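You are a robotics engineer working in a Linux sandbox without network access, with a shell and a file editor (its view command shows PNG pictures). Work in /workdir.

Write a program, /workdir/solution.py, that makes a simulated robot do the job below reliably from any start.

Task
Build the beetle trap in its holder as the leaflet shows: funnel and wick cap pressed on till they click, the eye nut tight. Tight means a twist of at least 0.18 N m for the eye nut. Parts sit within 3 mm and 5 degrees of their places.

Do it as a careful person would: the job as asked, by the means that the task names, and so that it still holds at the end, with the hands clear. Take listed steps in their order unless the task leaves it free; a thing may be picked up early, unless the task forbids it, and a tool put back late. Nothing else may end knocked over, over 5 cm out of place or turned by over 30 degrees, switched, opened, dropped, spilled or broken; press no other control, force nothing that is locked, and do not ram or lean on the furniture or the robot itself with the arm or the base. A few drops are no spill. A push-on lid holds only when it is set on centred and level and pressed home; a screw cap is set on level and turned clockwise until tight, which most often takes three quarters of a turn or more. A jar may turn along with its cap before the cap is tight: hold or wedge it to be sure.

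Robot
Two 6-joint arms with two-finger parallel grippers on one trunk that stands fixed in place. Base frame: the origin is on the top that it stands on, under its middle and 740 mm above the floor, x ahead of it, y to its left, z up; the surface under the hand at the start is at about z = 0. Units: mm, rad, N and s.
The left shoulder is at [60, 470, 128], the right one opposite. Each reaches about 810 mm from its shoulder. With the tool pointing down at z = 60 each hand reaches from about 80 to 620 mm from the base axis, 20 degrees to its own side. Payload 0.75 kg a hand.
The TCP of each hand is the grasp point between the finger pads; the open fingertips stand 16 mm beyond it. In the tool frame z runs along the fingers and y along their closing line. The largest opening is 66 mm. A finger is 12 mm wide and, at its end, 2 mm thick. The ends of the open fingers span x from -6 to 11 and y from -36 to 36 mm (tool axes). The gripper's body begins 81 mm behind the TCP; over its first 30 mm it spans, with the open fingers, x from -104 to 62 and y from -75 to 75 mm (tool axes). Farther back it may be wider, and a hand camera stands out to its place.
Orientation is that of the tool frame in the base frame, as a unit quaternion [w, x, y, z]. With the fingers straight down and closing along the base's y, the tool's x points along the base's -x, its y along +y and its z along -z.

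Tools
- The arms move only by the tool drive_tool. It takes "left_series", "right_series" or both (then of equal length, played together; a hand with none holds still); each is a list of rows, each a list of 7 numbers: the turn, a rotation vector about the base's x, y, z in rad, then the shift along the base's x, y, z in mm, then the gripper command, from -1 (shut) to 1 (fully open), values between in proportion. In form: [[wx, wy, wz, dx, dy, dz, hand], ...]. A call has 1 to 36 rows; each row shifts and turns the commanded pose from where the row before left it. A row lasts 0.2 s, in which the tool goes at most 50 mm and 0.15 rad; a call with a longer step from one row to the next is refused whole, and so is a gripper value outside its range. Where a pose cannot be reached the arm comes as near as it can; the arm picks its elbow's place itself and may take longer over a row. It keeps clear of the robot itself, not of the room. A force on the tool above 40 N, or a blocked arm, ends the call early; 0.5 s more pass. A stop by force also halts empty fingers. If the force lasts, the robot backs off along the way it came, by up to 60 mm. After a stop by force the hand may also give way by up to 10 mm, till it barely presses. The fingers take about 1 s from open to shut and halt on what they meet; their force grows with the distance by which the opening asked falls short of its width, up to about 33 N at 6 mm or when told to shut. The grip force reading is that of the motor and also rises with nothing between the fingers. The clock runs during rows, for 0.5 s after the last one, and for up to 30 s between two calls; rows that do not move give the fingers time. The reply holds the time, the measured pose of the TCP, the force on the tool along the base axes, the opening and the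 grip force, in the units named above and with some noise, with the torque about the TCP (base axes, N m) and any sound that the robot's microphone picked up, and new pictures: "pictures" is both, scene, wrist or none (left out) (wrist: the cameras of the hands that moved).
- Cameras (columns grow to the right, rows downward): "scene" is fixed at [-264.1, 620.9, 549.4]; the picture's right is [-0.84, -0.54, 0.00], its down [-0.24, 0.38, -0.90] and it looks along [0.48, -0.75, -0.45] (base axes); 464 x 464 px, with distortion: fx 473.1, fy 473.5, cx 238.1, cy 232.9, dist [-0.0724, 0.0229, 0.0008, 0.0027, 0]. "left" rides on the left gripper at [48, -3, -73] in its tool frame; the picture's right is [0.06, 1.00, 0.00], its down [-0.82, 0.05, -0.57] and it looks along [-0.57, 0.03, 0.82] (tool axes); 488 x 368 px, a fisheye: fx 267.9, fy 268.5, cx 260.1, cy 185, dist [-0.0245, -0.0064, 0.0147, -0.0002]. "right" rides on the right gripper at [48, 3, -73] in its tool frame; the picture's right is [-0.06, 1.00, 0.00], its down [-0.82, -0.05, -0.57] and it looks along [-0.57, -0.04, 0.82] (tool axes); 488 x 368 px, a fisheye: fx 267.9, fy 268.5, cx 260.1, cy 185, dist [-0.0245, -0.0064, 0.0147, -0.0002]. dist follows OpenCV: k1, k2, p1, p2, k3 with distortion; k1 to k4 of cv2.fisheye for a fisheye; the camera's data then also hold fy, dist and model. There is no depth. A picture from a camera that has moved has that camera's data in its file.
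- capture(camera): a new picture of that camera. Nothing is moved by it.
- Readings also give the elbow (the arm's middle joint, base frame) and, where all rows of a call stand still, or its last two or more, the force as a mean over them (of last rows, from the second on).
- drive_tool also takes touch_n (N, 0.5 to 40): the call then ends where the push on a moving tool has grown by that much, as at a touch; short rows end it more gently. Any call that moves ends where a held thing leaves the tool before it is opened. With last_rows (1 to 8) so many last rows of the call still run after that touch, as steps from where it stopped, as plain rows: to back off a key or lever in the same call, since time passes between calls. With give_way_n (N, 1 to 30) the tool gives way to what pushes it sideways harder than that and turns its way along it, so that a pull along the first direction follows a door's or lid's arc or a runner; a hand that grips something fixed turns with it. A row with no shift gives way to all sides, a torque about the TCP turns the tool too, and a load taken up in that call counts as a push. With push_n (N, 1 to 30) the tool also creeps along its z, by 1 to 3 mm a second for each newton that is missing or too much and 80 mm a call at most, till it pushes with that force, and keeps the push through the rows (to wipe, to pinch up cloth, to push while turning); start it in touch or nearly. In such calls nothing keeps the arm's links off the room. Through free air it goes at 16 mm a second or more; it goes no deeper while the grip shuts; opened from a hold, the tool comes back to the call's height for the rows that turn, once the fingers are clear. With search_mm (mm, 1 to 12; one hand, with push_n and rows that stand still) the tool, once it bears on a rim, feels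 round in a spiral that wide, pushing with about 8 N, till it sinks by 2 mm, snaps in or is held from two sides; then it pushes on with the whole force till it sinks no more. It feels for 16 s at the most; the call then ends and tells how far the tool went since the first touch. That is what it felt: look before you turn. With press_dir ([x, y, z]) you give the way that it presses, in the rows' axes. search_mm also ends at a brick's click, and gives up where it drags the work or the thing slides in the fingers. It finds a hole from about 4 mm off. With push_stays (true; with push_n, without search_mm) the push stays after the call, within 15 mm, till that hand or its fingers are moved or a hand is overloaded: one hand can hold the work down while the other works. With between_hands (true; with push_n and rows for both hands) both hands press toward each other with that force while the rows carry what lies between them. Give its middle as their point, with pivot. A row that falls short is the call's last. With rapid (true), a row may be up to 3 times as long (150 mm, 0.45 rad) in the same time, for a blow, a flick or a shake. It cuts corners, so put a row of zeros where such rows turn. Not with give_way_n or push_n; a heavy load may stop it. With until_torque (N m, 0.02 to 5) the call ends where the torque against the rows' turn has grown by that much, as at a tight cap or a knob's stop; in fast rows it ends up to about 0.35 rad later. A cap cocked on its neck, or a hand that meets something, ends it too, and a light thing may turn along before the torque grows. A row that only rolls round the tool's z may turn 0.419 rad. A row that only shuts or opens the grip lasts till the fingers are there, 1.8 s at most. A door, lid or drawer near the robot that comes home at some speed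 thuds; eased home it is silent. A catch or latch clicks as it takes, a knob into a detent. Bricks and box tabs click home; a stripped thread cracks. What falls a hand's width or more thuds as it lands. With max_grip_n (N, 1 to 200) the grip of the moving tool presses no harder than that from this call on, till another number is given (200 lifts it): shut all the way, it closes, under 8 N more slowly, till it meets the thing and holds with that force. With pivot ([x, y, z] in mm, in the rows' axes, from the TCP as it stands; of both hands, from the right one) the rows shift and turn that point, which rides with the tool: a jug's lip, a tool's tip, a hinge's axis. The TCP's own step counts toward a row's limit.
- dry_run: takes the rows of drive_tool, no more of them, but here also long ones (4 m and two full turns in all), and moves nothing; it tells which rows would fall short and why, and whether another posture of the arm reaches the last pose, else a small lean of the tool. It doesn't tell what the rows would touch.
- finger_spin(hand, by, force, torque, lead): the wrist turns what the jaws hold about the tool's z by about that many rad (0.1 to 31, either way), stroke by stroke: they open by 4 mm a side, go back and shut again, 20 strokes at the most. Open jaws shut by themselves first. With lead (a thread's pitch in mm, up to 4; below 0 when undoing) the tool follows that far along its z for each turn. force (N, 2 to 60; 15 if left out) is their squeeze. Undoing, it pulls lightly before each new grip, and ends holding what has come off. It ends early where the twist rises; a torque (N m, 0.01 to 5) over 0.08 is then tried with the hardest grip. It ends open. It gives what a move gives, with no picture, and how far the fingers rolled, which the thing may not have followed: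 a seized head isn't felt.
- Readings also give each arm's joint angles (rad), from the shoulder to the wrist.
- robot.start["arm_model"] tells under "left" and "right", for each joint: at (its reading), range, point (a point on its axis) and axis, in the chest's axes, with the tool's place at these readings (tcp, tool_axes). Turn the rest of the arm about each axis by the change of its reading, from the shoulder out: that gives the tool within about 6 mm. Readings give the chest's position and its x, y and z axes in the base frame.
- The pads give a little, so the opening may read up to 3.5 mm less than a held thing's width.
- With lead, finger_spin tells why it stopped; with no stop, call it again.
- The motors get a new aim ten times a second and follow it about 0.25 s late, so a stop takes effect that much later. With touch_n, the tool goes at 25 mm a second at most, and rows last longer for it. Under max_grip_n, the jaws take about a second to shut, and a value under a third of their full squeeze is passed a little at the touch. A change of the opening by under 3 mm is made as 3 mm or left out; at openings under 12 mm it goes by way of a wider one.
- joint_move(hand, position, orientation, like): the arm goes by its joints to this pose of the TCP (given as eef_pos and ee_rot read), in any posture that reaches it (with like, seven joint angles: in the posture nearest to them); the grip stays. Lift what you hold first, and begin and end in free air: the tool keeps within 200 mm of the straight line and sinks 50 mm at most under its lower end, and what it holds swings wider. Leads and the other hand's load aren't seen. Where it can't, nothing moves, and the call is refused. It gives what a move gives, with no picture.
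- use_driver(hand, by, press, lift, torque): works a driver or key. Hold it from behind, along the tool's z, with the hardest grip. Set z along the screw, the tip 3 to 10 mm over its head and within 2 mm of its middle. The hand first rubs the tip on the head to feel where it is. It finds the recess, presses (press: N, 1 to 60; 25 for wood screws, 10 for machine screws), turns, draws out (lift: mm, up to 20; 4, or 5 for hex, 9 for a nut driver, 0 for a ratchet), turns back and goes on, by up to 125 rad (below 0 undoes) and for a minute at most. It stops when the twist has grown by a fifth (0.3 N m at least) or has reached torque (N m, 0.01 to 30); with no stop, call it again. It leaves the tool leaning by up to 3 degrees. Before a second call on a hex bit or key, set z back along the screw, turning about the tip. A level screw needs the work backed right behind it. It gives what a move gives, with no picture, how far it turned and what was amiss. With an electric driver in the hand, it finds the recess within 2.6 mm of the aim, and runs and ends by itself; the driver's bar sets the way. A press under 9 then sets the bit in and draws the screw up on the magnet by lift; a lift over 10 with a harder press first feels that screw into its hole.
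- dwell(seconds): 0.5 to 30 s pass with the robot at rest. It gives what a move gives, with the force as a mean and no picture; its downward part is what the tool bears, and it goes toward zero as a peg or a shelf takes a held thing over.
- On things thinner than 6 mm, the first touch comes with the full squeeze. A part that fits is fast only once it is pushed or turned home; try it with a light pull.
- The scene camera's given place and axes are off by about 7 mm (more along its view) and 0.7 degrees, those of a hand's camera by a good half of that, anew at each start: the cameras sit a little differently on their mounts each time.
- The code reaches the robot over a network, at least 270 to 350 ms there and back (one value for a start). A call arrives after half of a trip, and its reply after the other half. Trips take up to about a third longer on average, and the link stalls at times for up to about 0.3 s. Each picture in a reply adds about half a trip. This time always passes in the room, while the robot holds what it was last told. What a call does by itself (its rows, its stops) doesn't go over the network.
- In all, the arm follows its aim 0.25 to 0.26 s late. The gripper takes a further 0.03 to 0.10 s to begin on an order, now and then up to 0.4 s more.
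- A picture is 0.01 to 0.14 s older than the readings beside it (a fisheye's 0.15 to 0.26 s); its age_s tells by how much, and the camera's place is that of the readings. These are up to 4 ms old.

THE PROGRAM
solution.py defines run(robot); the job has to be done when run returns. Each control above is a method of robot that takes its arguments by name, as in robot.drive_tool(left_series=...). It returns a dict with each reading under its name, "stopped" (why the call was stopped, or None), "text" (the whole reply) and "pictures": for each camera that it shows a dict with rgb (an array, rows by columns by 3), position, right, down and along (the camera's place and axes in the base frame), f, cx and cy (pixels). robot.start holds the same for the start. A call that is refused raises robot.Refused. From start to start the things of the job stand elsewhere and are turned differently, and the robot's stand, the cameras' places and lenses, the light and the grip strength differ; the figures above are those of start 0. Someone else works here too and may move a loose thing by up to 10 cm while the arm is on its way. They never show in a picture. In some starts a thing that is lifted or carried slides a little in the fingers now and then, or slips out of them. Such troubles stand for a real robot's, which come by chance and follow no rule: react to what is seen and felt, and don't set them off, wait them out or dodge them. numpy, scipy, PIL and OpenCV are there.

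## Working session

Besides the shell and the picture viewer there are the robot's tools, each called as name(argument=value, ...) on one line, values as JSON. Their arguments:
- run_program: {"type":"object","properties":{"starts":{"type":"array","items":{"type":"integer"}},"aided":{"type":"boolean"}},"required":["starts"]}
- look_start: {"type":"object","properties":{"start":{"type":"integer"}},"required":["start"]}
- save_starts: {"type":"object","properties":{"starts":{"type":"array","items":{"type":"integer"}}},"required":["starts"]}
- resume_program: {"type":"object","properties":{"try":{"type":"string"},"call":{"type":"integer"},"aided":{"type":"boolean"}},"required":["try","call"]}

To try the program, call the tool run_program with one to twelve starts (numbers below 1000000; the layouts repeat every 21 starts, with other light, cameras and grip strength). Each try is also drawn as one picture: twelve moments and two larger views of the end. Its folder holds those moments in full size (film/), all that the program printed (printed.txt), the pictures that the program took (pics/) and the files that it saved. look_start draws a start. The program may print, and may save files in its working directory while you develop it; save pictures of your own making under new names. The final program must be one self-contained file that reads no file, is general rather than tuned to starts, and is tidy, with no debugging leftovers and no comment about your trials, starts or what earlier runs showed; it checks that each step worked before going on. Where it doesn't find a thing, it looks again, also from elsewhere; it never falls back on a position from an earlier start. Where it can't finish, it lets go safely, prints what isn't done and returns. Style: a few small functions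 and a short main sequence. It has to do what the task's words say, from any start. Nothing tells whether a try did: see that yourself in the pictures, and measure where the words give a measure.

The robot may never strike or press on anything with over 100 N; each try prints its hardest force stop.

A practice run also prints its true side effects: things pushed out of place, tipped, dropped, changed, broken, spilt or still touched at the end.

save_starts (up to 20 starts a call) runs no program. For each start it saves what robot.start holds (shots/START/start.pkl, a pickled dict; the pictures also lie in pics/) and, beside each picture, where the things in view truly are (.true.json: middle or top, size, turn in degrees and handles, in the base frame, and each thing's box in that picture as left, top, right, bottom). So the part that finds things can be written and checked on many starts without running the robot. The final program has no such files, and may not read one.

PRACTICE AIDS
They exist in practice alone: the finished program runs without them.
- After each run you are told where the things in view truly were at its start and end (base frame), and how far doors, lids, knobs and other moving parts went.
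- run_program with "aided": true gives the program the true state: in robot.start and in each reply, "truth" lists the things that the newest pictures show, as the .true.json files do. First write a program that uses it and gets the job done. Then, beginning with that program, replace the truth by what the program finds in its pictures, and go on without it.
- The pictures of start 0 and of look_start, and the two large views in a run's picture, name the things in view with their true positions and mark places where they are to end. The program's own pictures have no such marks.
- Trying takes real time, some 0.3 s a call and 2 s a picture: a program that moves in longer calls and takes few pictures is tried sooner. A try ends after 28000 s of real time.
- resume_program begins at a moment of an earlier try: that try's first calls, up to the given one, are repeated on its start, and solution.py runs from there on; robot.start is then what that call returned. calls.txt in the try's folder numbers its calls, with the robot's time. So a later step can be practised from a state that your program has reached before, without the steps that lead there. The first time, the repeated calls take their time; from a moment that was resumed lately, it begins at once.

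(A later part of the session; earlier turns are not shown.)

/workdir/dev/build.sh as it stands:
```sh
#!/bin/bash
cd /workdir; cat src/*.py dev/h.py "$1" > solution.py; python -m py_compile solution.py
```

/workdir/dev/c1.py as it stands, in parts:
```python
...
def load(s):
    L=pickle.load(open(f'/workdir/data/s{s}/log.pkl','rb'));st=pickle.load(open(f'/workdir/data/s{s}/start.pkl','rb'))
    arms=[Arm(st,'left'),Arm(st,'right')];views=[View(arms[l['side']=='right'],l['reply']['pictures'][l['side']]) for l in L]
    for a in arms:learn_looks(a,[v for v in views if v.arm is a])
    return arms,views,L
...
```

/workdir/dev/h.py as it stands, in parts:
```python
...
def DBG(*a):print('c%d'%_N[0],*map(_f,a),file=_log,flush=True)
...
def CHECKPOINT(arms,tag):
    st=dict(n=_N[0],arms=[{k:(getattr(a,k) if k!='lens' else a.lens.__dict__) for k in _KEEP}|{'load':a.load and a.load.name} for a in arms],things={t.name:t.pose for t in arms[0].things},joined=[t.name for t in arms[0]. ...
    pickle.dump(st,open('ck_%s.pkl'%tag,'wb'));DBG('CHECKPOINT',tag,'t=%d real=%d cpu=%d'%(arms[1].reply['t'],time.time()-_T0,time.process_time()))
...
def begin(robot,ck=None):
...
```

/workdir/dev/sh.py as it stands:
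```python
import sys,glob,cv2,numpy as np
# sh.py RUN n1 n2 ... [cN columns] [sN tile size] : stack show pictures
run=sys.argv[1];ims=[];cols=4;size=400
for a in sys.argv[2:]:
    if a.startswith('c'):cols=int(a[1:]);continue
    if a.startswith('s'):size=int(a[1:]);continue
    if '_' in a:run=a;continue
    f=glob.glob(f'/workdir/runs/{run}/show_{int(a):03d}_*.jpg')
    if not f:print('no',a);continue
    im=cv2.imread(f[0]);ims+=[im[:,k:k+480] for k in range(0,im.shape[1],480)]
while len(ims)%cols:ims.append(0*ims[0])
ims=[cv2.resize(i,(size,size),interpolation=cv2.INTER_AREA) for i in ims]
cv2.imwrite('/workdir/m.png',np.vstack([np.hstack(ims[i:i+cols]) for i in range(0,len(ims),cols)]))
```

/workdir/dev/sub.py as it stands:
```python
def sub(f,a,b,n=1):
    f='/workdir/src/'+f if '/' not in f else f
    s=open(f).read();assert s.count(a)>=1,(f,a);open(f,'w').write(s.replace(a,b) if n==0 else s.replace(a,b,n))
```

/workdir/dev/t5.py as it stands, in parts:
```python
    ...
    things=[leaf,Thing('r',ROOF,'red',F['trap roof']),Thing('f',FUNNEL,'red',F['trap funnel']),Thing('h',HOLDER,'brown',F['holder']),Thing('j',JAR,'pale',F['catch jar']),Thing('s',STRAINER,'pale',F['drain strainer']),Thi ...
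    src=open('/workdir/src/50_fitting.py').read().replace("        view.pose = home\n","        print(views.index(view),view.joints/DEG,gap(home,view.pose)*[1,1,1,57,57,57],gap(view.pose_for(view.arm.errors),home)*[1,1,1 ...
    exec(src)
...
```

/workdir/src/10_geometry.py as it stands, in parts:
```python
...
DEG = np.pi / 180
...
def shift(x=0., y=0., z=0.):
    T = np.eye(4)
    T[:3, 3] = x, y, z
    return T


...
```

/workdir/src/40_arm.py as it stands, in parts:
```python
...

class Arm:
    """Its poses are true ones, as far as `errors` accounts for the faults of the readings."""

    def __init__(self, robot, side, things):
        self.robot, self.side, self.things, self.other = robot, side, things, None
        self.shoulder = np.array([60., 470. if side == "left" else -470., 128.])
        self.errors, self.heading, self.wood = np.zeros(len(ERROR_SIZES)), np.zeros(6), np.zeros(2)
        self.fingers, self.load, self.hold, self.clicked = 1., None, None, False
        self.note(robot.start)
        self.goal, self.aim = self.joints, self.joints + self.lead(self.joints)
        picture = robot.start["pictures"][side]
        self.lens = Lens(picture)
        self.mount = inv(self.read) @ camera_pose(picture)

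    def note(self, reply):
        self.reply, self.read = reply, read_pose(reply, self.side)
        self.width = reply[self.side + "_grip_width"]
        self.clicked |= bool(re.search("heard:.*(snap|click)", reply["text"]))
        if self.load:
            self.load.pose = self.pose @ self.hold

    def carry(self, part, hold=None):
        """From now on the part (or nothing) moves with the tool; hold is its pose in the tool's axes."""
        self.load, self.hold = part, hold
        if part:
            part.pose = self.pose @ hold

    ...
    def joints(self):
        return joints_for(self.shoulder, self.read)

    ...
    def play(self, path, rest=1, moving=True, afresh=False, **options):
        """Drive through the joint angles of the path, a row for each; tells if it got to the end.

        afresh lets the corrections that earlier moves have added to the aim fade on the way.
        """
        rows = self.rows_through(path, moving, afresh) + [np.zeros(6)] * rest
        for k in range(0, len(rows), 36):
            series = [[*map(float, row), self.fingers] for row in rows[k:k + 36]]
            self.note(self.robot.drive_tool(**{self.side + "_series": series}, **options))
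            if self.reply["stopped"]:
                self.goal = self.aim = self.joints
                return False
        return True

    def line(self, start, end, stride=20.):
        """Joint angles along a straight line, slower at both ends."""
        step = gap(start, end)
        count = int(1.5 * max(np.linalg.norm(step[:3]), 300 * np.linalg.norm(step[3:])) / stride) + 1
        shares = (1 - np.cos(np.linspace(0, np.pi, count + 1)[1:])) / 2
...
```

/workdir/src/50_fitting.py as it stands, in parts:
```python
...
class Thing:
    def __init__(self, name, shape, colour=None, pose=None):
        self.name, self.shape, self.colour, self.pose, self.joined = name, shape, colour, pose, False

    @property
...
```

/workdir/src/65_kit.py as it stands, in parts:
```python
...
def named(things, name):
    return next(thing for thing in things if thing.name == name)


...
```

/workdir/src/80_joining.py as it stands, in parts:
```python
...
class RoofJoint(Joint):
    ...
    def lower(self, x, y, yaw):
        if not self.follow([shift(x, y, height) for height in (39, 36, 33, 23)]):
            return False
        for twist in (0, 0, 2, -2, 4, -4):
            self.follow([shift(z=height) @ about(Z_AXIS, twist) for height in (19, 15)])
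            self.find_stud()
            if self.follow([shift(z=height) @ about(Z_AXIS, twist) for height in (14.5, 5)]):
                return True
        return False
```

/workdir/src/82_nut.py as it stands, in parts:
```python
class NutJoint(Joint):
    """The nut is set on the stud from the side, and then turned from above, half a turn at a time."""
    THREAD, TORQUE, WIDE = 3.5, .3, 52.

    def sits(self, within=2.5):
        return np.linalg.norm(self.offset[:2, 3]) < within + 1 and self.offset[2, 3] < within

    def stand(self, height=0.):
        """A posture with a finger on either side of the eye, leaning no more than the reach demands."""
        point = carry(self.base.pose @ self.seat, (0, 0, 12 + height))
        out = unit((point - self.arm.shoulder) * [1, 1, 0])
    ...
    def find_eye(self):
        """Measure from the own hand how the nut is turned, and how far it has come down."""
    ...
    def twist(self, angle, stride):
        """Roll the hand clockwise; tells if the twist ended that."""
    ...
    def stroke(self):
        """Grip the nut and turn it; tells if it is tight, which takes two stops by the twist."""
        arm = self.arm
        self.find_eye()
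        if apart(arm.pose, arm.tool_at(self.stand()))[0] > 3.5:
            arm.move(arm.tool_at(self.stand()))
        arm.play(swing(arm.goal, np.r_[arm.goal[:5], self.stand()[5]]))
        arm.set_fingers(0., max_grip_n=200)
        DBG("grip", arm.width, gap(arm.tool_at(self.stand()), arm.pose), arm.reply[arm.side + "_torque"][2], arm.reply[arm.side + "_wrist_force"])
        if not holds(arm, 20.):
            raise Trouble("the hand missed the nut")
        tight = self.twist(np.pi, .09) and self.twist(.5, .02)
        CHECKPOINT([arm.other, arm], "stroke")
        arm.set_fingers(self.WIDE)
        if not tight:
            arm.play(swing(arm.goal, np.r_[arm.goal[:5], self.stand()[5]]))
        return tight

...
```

```bash
cd /workdir && cut -c1-200 runs/029_start2/dbg.txt; ls runs/029_start2/*.jpg
```

```text
c368 eye 0.54 0.81 [-0.0 -0.1 -0.1 -0.2 0.1 -1.0]
c371 grip 17.60 [-0.5 -0.3 -0.1 0.1 -0.0 0.5] -0.03 [-0.5 0.4 -0.4]
c372 twist 178.04 [-0.3 -0.6 -0.4] 0.09 [9.4 11.3 6.5] 17.60
c372 CHECKPOINT stroke t=1116 real=134 cpu=2
c375 eye 0.56 0.79 [-0.0 -0.2 -0.9 -0.1 -0.3 -177.4]
c377 grip 17.60 [-0.7 -0.7 1.5 0.2 -0.2 -0.1] 0.00 [2.3 3.9 0.3]
c378 twist 177.44 [-0.5 -1.0 1.5] 0.08 [-2.4 -3.1 -2.8] 17.60
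c378 CHECKPOINT stroke t=1139 real=166 cpu=2
c381 eye 0.58 0.79 [0.1 -0.2 -1.4 -0.2 0.0 5.6]
c383 grip 18.40 [-1.1 -0.4 1.5 0.4 -0.0 0.0] -0.02 [2.0 4.1 -0.6]
c384 twist 177.81 [-0.5 -0.8 1.5] 0.07 [-1.7 -2.1 -3.5] 18.40
c384 CHECKPOINT stroke t=1162 real=201 cpu=2
c387 eye 0.60 0.79 [0.1 -0.2 -2.3 -0.0 -0.1 -170.6]
c389 grip 18.40 [-0.7 -0.5 1.6 0.6 -0.0 -0.5] -0.05 [-1.7 -1.0 0.0]
c390 twist 177.84 [-0.8 -1.3 1.7] 0.07 [-2.3 -3.1 -3.1] 18.40
c390 CHECKPOINT stroke t=1185 real=230 cpu=2
c393 eye 0.54 0.79 [0.1 -0.1 -2.9 -0.1 -0.0 12.0]
c395 grip 18.40 [-1.0 -0.3 1.6 0.7 -0.0 -0.4] 0.03 [6.3 7.8 3.5]
c396 twist 177.92 [-1.2 -2.2 2.3] 0.09 [-4.2 -7.4 -6.7] 18.40
c396 CHECKPOINT stroke t=1208 real=262 cpu=2
c399 eye 0.61 0.79 [0.1 -0.1 -3.1 -0.1 -0.1 -165.7]
c401 grip 18.40 [-1.7 -0.5 1.7 0.7 0.0 -0.3] 0.04 [1.4 1.9 -0.9]
c402 twist 177.72 [-1.3 -1.6 2.5] 0.07 [-4.9 -7.9 -4.9] 18.40
c402 CHECKPOINT stroke t=1231 real=294 cpu=2
c405 eye 0.55 0.81 [0.1 -0.2 -3.4 -0.2 0.1 16.8]
c408 grip 17.60 [0.4 0.7 -2.3 -0.0 0.3 0.3] 0.02 [-1.6 -2.5 1.3]
c409 twist 177.69 [1.1 -0.1 -2.9] 0.07 [-7.0 -9.9 -0.3] 17.60
c409 CHECKPOINT stroke t=1255 real=328 cpu=2
c412 eye 0.53 0.81 [0.0 0.1 -4.1 -0.0 -0.2 -160.2]
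c415 grip 18.40 [-0.0 -0.5 3.1 0.5 -0.3 0.0] -0.05 [1.2 1.9 0.2]
c416 twist 177.77 [-0.5 -1.3 6.7] 0.10 [0.0 -0.9 -7.6] 18.40
c416 CHECKPOINT stroke t=1280 real=360 cpu=3
c419 eye 0.58 0.81 [0.0 -0.1 -4.1 -0.0 0.0 23.8]
c422 grip 17.60 [-2.1 -1.6 -5.5 -0.9 0.9 0.1] 0.00 [-1.9 -1.6 0.8]
c423 STOPPED stopped in row 11 (right hand): the torque grew by the amount asked; the commanded pose is now the measured one
c423 twist 44.96 [-0.3 -1.0 -5.8] -0.04 [-1.4 -2.6 -2.7] 17.60
c424 STOPPED stopped in row 4 (right hand): the torque grew by the amount asked; the commanded pose is now the measured one
c424 twist 0.83 [-0.2 -1.0 -5.8] -0.01 [-2.5 -3.5 -3.5] 17.80
c424 CHECKPOINT stroke t=1302 real=389 cpu=3
c426 eye 0.53 0.77 [0.0 -0.2 -3.7 -0.2 -0.1 -14.8]
c429 True
c432 measure nut 0.65 0.79 [-0.4 -0.2 1.1 -0.5 -0.3 -0.1] now [-0.3 -0.5 -2.6 -0.6 -0.4 -14.8]
c432 True
c432 CHECKPOINT nut t=1311 real=403 cpu=4
c432 moves vial ('right', 0)
c436 recheck vial 0.59 [-0.1 -1.0 0.0 -0.2 0.1 0.2]
c440 take [-0.3 -0.5 0.4 -0.2 -0.0 0.2]
c441 grip vial 24.40 26.00 33.00
c449 measure vial 0.43 0.70 [-1.9 0.9 -0.2 0.4 0.2 -0.7] now [0.3 3.1 51.4 0.5 -0.4 -0.8]
c450 follow [0.0 0.0 50.0] [-0.7 1.4 -0.4 0.4 0.1 -0.6]
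c451 follow [0.0 0.0 47.0] [0.2 -0.3 -0.3 0.1 0.0 0.1]
c452 follow [0.0 0.0 44.0] [0.2 -0.3 -0.1 0.1 0.0 0.1]
c453 follow [0.0 0.0 34.0] [-0.2 -0.7 1.0 -0.2 0.1 0.1]
c454 follow [0.0 0.0 5.0] [0.9 -0.7 -1.1 -0.2 0.1 0.1]
c455 press 4 [1.5 -0.1 0.9 -0.0 0.4 0.1] [3.7 4.4 10.9]
c456 relaxed [2.0 -0.0 0.8 -0.0 0.4 0.1] [5.0 6.7 8.9]
c462 measure vial 0.62 0.80 [-2.2 -0.7 0.3 -0.2 0.4 -0.0] now [0.6 -0.6 0.3 -0.2 0.6 0.3]
c462 CHECKPOINT vial t=1414 real=513 cpu=28
c462 moves cap ('right', 0)
c467 recheck cap 0.76 [-0.8 0.3 -0.5 0.1 -0.1 2.6]
c471 take [-0.3 0.1 -0.6 -0.2 -0.0 0.2]
c472 grip cap 20.60 22.00 32.80
c481 measure cap 0.55 0.56 [-0.4 -0.8 -0.2 -0.3 -0.6 -0.1] now [-0.2 0.0 21.2 -0.2 -0.4 -0.2]
c482 follow [0.0 0.0 19.0] [0.6 0.3 -1.7 0.2 0.3 -0.0]
c483 follow [0.0 0.0 16.0] [1.7 0.4 0.4 0.0 -0.1 -0.1]
c484 follow [0.0 0.0 13.0] [0.1 1.2 0.8 0.2 0.1 -0.0]
c485 follow [0.0 0.0 3.0] [-0.3 0.6 -0.1 0.2 0.1 -0.0]
c486 SOUND heard: snap
c486 press 10 [-0.5 0.2 0.1 -0.0 -0.3 0.1] [3.2 5.7 21.9]
c487 relaxed [-0.2 0.1 0.1 -0.1 -0.3 0.1] [-0.2 1.3 9.1]
c493 measure cap 0.75 0.53 [0.5 -0.2 2.5 0.2 -0.3 -0.1] now [-0.2 0.2 1.1 0.2 -0.4 0.0]
c493 CHECKPOINT cap t=1531 real=637 cpu=56
runs/029_start2/show_001_eye.jpg
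runs/029_start2/show_002_eye.jpg
runs/029_start2/show_003_eye.jpg
runs/029_start2/show_004_eye.jpg
runs/029_start2/show_005_eye.jpg
runs/029_start2/show_006_eye.jpg
runs/029_start2/show_007_eye.jpg
runs/029_start2/show_008_eye.jpg
runs/029_start2/show_009_eye.jpg
runs/029_start2/show_010_eye.jpg
runs/029_start2/show_011_measure.jpg
runs/029_start2/show_012_recheck.jpg
runs/029_start2/show_013_measure.jpg
runs/029_start2/show_014_measure.jpg
runs/029_start2/show_015_recheck.jpg
runs/029_start2/show_016_measure.jpg
runs/029_start2/show_017_measure.jpg
```

View /workdir/runs/029_start2/film.png

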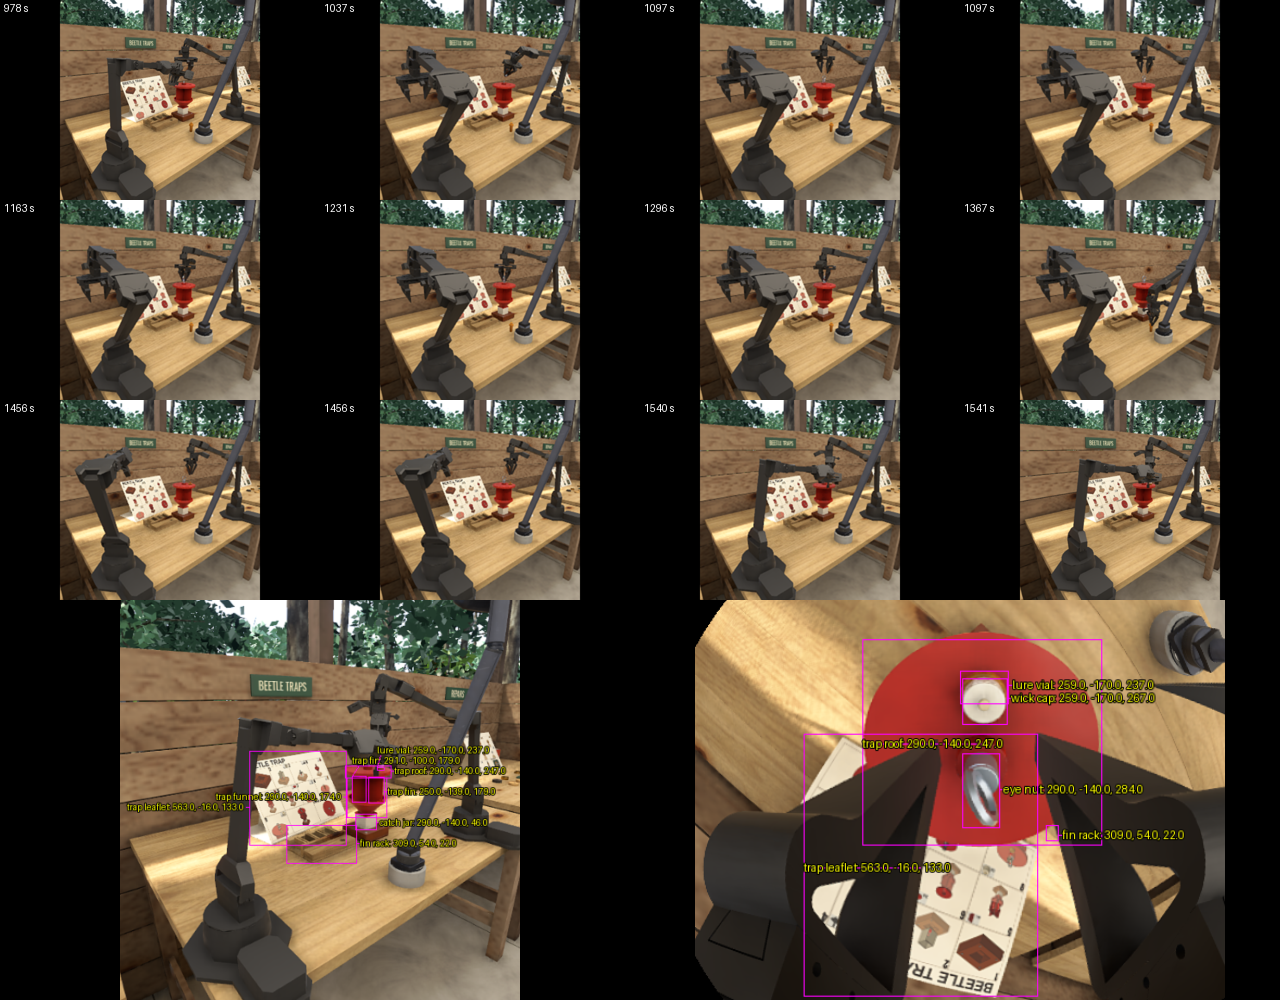

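```bash
cd /workdir && cat > dev/r13.py <<'EOF'
def run(robot):
    arms,things=begin(robot,'029_start2/ck_stroke.pkl');N=lambda n:named(things,n)
    try:
        nut=N('nut');nut.joined=False
        j=NutJoint(nut,N('roof'),[shift(z=27.5)],10,(0,0,10));arm=j.arm=arms[1]
        q0=arm.joints[5];g0=arm.goal[5]
        def probe(d):
            arm.play([arm.goal+np.eye(6)[5]*d],rest=0);arm.note(arm.robot.dwell(seconds=1));DBG('probe',(arm.goal[5]-g0)/DEG,(arm.joints[5]-q0)/DEG,arm.reply['right_torque'][2],arm.width)
        for k in range(12):probe(.01)
        j.find_eye()
        for k in range(12):probe(.03)
        j.find_eye()
        for k in range(12):probe(.06)
        j.find_eye()
    except Exception:DBG(traceback.format_exc())
EOF
dev/build.sh dev/r13.py
```

```text
(no output)
```

resume_program(try="029_start2", call=424)

```text
start 2: the program ran to its end; ended at 1413 s after 75 calls; force stops 0; side effects: bt eye is still touched; picture: runs/030_start2/film.png
truly, at the start (base frame, mm): catch jar middle [174.0, -129.0, 38.0], turned 69.0 degrees; drain strainer middle [359.0, 244.0, 29.0], turned -9.0 degrees; trap fin middle [331.0, 122.0, 70.0], turned 2.0 degrees; trap fin middle [332.0, 77.0, 70.0], turned 2.0 degrees; trap fin middle [334.0, 32.0, 70.0], turned 2.0 degrees; trap fin middle [335.0, -13.0, 70.0], turned 2.0 degrees; trap roof middle [304.0, -524.0, 12.0], turned -41.0 degrees; lure vial middle [105.0, -19.0, 30.0], turned -98.0 degrees; trap funnel middle [290.0, -310.0, 99.0], turned -90.0 degrees; eye nut middle [467.0, -287.0, 8.0], turned 43.0 degrees; wick cap middle [163.0, -321.0, 10.0], turned 110.0 degrees
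truly, at the end (base frame, mm): catch jar middle [290.0, -140.0, 46.0], turned -91.0 degrees; trap fin middle [292.0, -98.0, 179.0], turned 89.0 degrees; trap fin middle [251.0, -137.0, 180.0], turned 179.0 degrees; trap fin middle [290.0, -178.0, 180.0], turned -92.0 degrees; trap roof middle [291.0, -137.0, 248.0], turned -91.0 degrees; lure vial middle [105.0, -19.0, 30.0], turned -98.0 degrees; trap funnel middle [291.0, -138.0, 175.0], turned 89.0 degrees; eye nut middle [292.0, -137.0, 285.0], turned 55.0 degrees; wick cap middle [163.0, -321.0, 10.0], turned 110.0 degrees; fin rack middle [309.0, 54.0, 22.0], turned -88.0 degrees; trap leaflet middle [563.0, -16.0, 133.0], turned -80.0 degrees
```

```bash
cd /workdir && cut -c1-200 runs/030_start2/dbg.txt; python dev/sh.py 030_start2 1 2 3 029_start2 9 10 13 14 16 17 s300 c5
```

```text
c426 probe 0.57 -0.05 0.04 17.80
c428 probe 1.15 0.21 0.17 17.80
c430 probe 1.72 0.36 0.23 17.80
c432 probe 2.29 0.78 0.29 17.80
c434 probe 2.86 1.20 0.28 17.80
c436 probe 3.44 1.67 0.31 17.80
c438 probe 4.01 2.61 0.32 17.80
c440 probe 4.58 3.00 0.28 17.80
c442 probe 5.16 3.31 0.33 17.80
c444 probe 5.73 4.16 0.32 17.80
c446 probe 6.30 4.57 0.29 17.80
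c448 probe 6.88 5.39 0.36 17.80
c449 eye 0.48 0.85 [0.0 0.2 -3.7 -0.1 -0.1 160.7]
c451 probe 8.59 6.87 0.34 17.80
c453 probe 10.31 8.79 0.26 18.00
c455 probe 12.03 10.47 0.28 18.00
c457 probe 13.75 12.11 0.31 18.20
c459 probe 15.47 14.19 0.30 18.40
c461 probe 17.19 15.97 0.24 18.40
c463 probe 18.91 17.40 0.25 18.40
c465 probe 20.63 19.96 0.10 18.40
c467 probe 22.35 21.66 0.06 18.20
c469 probe 24.06 23.27 0.11 18.00
c471 probe 25.78 24.80 0.15 18.00
c473 probe 27.50 27.20 0.00 17.80
c474 eye 0.35 0.83 [-0.0 -0.1 -4.3 -0.0 -0.1 162.0]
c476 probe 30.94 30.61 0.08 17.20
c478 probe 34.38 33.41 0.12 17.20
c480 probe 37.82 36.80 0.16 17.00
c482 probe 41.25 39.82 0.18 17.20
c484 probe 44.69 43.45 0.29 17.20
c486 probe 48.13 46.93 0.25 16.60
c488 probe 51.57 49.39 0.48 16.80
c490 probe 55.00 52.73 0.49 16.80
c492 probe 58.44 56.73 0.40 17.20
c494 probe 61.88 59.82 0.52 17.60
c496 probe 65.32 62.81 0.60 17.80
c498 probe 68.75 66.03 0.61 17.80
c499 eye 0.46 0.83 [0.1 0.1 -3.4 0.1 0.2 149.5]
```

```bash
cd /workdir && for f in r3 r4 r5 r6 r7; do echo "== $f"; cat dev/$f.py | cut -c1-260; done; grep -h "measure\|sight" runs/016_start0/dbg.txt runs/016_start2/dbg.txt | cut -c1-200 | head -30
```

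```text
== r3
def run(robot):
    arms,things=begin(robot,'016_start2/ck_strainer.pkl');N=lambda n:named(things,n)
    try:
        part,base,entry=N('funnel'),N('jar'),8.5
        move=fetch(arms,part,[base.pose@Q@shift(z=66.5) for Q in QUARTERS],entry+25);arm=move.arm
        joint=Joint(arm,base,inv(base.pose)@move.end,entry,(0,0,82))
        travel(arm,arm.joints_at(joint.tool_at(entry+25)));arm.move(joint.tool_at(entry+15))
        joint.sight();joint.descend()
        for F in (4,8,12,16,20,24,28,32):
            ok=arm.push(joint.tool_at(0),-F*Z_AXIS,part.pose[:3,3],4)
            DBG('push',F,joint.offset,arm.reply[arm.side+'_wrist_force'],arm.reply[arm.side+'_torque']*10)
            if not ok or 'click' in arm.reply['text']:print(arm.reply['text'],list(arm.reply));break
        arm.push(joint.tool_at(0),0*Z_AXIS,part.pose[:3,3],4);DBG('eased',joint.offset)
        joint.sight();DBG('off',joint.offset)
        let_go(arm,move.grip.width);park(arm)
        views=observe(arm.other,part.middle,2,distance=200)
        support=refine({part:(3,3,2,2),base:(2,1,.5,1)},views,known(things),(12,10,8,6,4,3,2,2),(1.5,.3))
        DBG('seated',*support.values(),joint.offset);SHOW(views,[part,base],'seated',known(things))
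        CHECKPOINT(arms,'funnel')
    except Exception:DBG(traceback.format_exc())
== r4
def run(robot):
    arms,things=begin(robot,'018_start2/ck_funnel.pkl');N=lambda n:named(things,n)
    try:
        base=N('funnel');Q0=min(QUARTERS,key=lambda Q:-(base.pose@Q)[0,0]);base.pose=base.pose@Q0
        for k,Q in zip((4,3,2,1),QUARTERS):
            part=N(f'fin {k}');seat=Q@shift(38,0,42.5);S=base.pose@seat
            move=fetch(arms,part,[[S@shift(2.5,0,141),S@shift(z=70),S]]);arm=move.arm
            joint=Joint(arm,base,seat)
            travel(arm,arm.joints_at(joint.tool_at(shift(10,0,141))));arm.move(joint.tool_at(shift(5,0,137)))
            joint.sight(carry(Q,(10,0,170)),distance=170)
            ok=joint.follow([shift(3,0,135),shift(2.7,0,132),shift(2.5,0,129),shift(2.5,0,118)])
            ok=ok and joint.follow([shift(1.5,0,70),shift(.5,0,20)],6) and joint.follow([shift(0,0,11)]) and joint.follow([shift(0,0,0)])
            if ok:joint.press(3)
            joint.sight(carry(Q,(50,0,90)),1,distance=170);DBG('off',gap(shift(),joint.offset))
            if not ok:break
            let_go(arm);arm.move(arm.pose@shift(z=-35))
            views=observe(arm.other,part.middle,2,distance=200)
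            support=refine({part:(3,3,2,2),base:(2,1,1,1)},views,known(things)+arm.body(arm.joints,arm.width),(12,10,8,6,4,3,2,2),(1.5,.3))
            DBG('seated',*support.values(),gap(shift(),joint.offset));SHOW(views,[part,base],'seated',known(things))
            CHECKPOINT(arms,f'fin{k}')
    except Exception:DBG(traceback.format_exc())
== r5
def tipped(x,y,z,pitch):return shift(x-33,y,z)@about(Y_AXIS,pitch)@shift(33)
def run(robot):
    arms,things=begin(robot,'018_start2/ck_funnel.pkl');N=lambda n:named(things,n)
    try:
        base=N('funnel');Q0=min(QUARTERS,key=lambda Q:-(base.pose@Q)[0,0]);base.pose=base.pose@Q0
        for k,Q in zip((4,3,2,1),QUARTERS):
            part=N(f'fin {k}');seat=Q@shift(38,0,42.5);S=base.pose@seat
            move=fetch(arms,part,[[S@tipped(14,0,38,2.5),S@shift(z=25),S]]);arm=move.arm
            joint=Joint(arm,base,seat)
            travel(arm,arm.joints_at(joint.tool_at(tipped(25,0,50,2.5))));arm.move(joint.tool_at(tipped(16,0,40,2.5)))
            joint.sight(carry(Q,(20,0,110)),distance=170)
            ok=joint.follow([tipped(x,0,38,2.5) for x in (12,9.5,7.5)])
            arm.play([arm.joints_at(joint.tool_at(tipped(x,y,z,2.5))) for x,y,z in np.repeat([(5,0,37),(4,1.2,35),(3,-1.2,33),(2,1.5,31),(1.5,-1.5,29),(1.5,0,27)],2,0)])
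            DBG('wiggled',gap(shift(),joint.offset))
            joint.sight(carry(Q,(20,0,100)),1,distance=170);DBG('off',gap(shift(),joint.offset))
            ok=joint.follow([shift(.5,0,18),shift(0,0,11)]) and joint.follow([shift(0,0,0)])
            if ok:joint.press(3)
            joint.sight(carry(Q,(50,0,90)),1,distance=170);DBG('off',gap(shift(),joint.offset))
            if not ok:break
            let_go(arm);arm.move(arm.pose@shift(z=-35))
            views=observe(arm.other,part.middle,2,distance=200)
            support=refine({part:(3,3,2,2),base:(2,1,1,1)},views,known(things)+arm.body(arm.joints,arm.width),(12,10,8,6,4,3,2,2),(1.5,.3))
            DBG('seated',*support.values(),gap(shift(),joint.offset));SHOW(views,[part,base],'seated',known(things))
            CHECKPOINT(arms,f'fin{k}')
    except Exception:DBG(traceback.format_exc())
== r6
def run(robot):
    arms,things=begin(robot,'021_start2/ck_fin4.pkl');N=lambda n:named(things,n)
    try:
        base=N('funnel')
        for k,Q in zip((3,2,1),QUARTERS[1:]):
            FinJoint(N(f'fin {k}'),base,[Q@shift(38,0,42.5)],0,(-10,0,60)).make(arms)
            CHECKPOINT(arms,f'fin{k}')
        j=Joint(N('roof'),base,[about(Z_AXIS,-90)@shift(z=156)],33,(0,0,35));j.make(arms);CHECKPOINT(arms,'roof')
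    except Exception:DBG(traceback.format_exc())
== r7
def run(robot):
    arms,things=begin(robot,'022_start2/ck_fin1.pkl');N=lambda n:named(things,n)
    try:
        base=N('funnel')
        for n in ('jar','strainer','funnel'):N(n).joined=True
        for k,Q in zip((4,3,2,1),QUARTERS):N(f'fin {k}').pose=base.pose@Q@shift(39,0,42.5);N(f'fin {k}').joined=True
        j=RoofJoint(N('roof'),base,[about(Z_AXIS,-90)@shift(z=162)],30,(0,0,30));j.make(arms);CHECKPOINT(arms,'roof')
    except Exception:DBG(traceback.format_exc())
c21 sight 0.72 0.56 [0.7 0.3 0.4 0.2 0.1 -0.1] [0.2 -0.1 0.2 0.5 -0.2 -0.0]
c53 sight 0.69 0.79 [0.1 1.2 1.0 -0.1 0.4 -0.3] [0.2 0.4 0.3 0.1 -0.8 -0.0]
c80 STOPPED stopped in row 22 (right hand): the held thing left the tool; the commanded pose is now the measured one
c20 sight 0.80 0.44 [0.4 -0.5 0.4 -0.0 0.2 -0.2] [0.8 -0.6 0.2 -0.1 -0.2 -0.2]
c72 sight 0.64 0.69 [-0.0 -0.3 -0.2 0.1 -0.5 -0.1] [0.1 0.3 0.2 -0.1 -0.7 0.3]
c105 sight 0.61 0.58 [-0.2 0.7 1.3 0.9 0.8 -0.7] [-0.5 0.2 0.1 0.1 -0.4 0.3]
```

```bash
cd /workdir && cp -r src /tmp/src_bak1 && python - <<'EOF'
exec(open('/workdir/dev/sub.py').read())
# arm: knows its grip and notices a lost load
sub('40_arm.py','''        self.fingers, self.load, self.hold, self.clicked = 1., None, None, False
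''','''        self.fingers, self.load, self.hold, self.held_width, self.clicked = 1., None, None, 0., False
''')
sub('40_arm.py','''            if self.reply["stopped"]:
                self.goal = self.aim = self.joints
                return False
        return True
''','''            if self.reply["stopped"]:
                self.goal = self.aim = self.joints
                break
        if self.load and self.fingers == -1 and (self.width < .6 or "left the tool" in (self.reply["stopped"] or "")):
            part = self.load
            self.carry(None)
            raise Lost(part, "slipped out of the hand")
        return not self.reply["stopped"]
''')
sub('40_arm.py','''class Arm:
''','''class Lost(Trouble):
    """A part is no longer where it was thought to be."""

    def __init__(self, part, how):
        super().__init__(f"the {part.name} {how}")
        part.last_pose, part.pose = part.pose, None


class Arm:
''')
sub('50_fitting.py','''        self.name, self.shape, self.colour, self.pose, self.joined = name, shape, colour, pose, False
''','''        self.name, self.shape, self.colour, self.pose = name, shape, colour, pose
        self.joined, self.last_pose = False, None
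''')
sub('82_nut.py','3.5, .3, 52.','3.5, .36, 52.')
sub('82_nut.py','self.twist(.5, .02)','self.twist(1.2, .03)')
sub('82_nut.py','''        CHECKPOINT([arm.other, arm], "stroke")
''','')
sub('80_joining.py','(39, 36, 33, 23)','(40.5, 37.5, 34.5, 24.5)')
sub('80_joining.py','(19, 15)]','(20.5, 16.5)]')
sub('80_joining.py','(14.5, 5)]','(16, 5)]')
EOF
cat dev/p2.py; cat dev/mkworld.py; python - <<'EOF'
import pickle
L=pickle.load(open('/workdir/data/s0/log.pkl','rb'));r=L[3]['reply'];print(list(r));print(r['text'][:600])
EOF
```

```text
exec(open('/workdir/dev/lib.py').read())
for s in eval(sys.argv[1]):
    arms,things=load_world(s);N=lambda n:named(things,n);msg=[]
    H=N('holder').pose;H=H@min(QUARTERS,key=lambda Q:-(H@Q)[0,0]);N('jar').pose=H@shift(z=8);N('strainer').pose=H@shift(z=11);F=N('funnel').pose=H@shift(z=74.5)
    for k,Q in enumerate(QUARTERS,1):
        t0=time.time();f=N(f'fin {k}');P=Planner(arms,f);seat=F@Q@shift(38,0,42.5)
        for name,way in (('low',[seat@shift(-33)@about(Y_AXIS,2.5)@shift(33+12,0,36),seat@shift(z=25),seat]),):
            m=P.best(f.pose,[way]);moves=[m] if m else P.relay([way])
            if moves:break
        msg.append('f%d %s '%(k,name)+(' '.join('%s%d>%d(%d,%d)'%(m.arm.side[0].upper(),slant(f.pose@m.grip.pose),slant(m.way[-1]@m.grip.pose),*m.grip.pose[[0,2],3]) for m in moves) if moves else 'FAIL')+' %ds'%(time.time()-t0));f.pose=seat
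    print(s,*msg,sep=' | ',flush=True)
exec(open('/workdir/dev/lib.py').read())
for s in eval(sys.argv[1]):
    arms,views,truth=load_survey(s);things=set_up(arms[0].robot)[1];msg=[]
    DBG=lambda *a:msg.append('%s %d'%(a[1][:5],100*a[2]))
    find_all(views,things);print(s,*msg,[t.name for t in things if t.pose is None],sep=' | ',flush=True)
    pickle.dump(dict(things={t.name:t.pose for t in things},errors=[a.errors for a in arms],wood=[a.wood for a in arms]),open(f'data/world{s}.pkl','wb'))
['stopped', 'text', 'taken', 'truth', 'pictures']
taken
```

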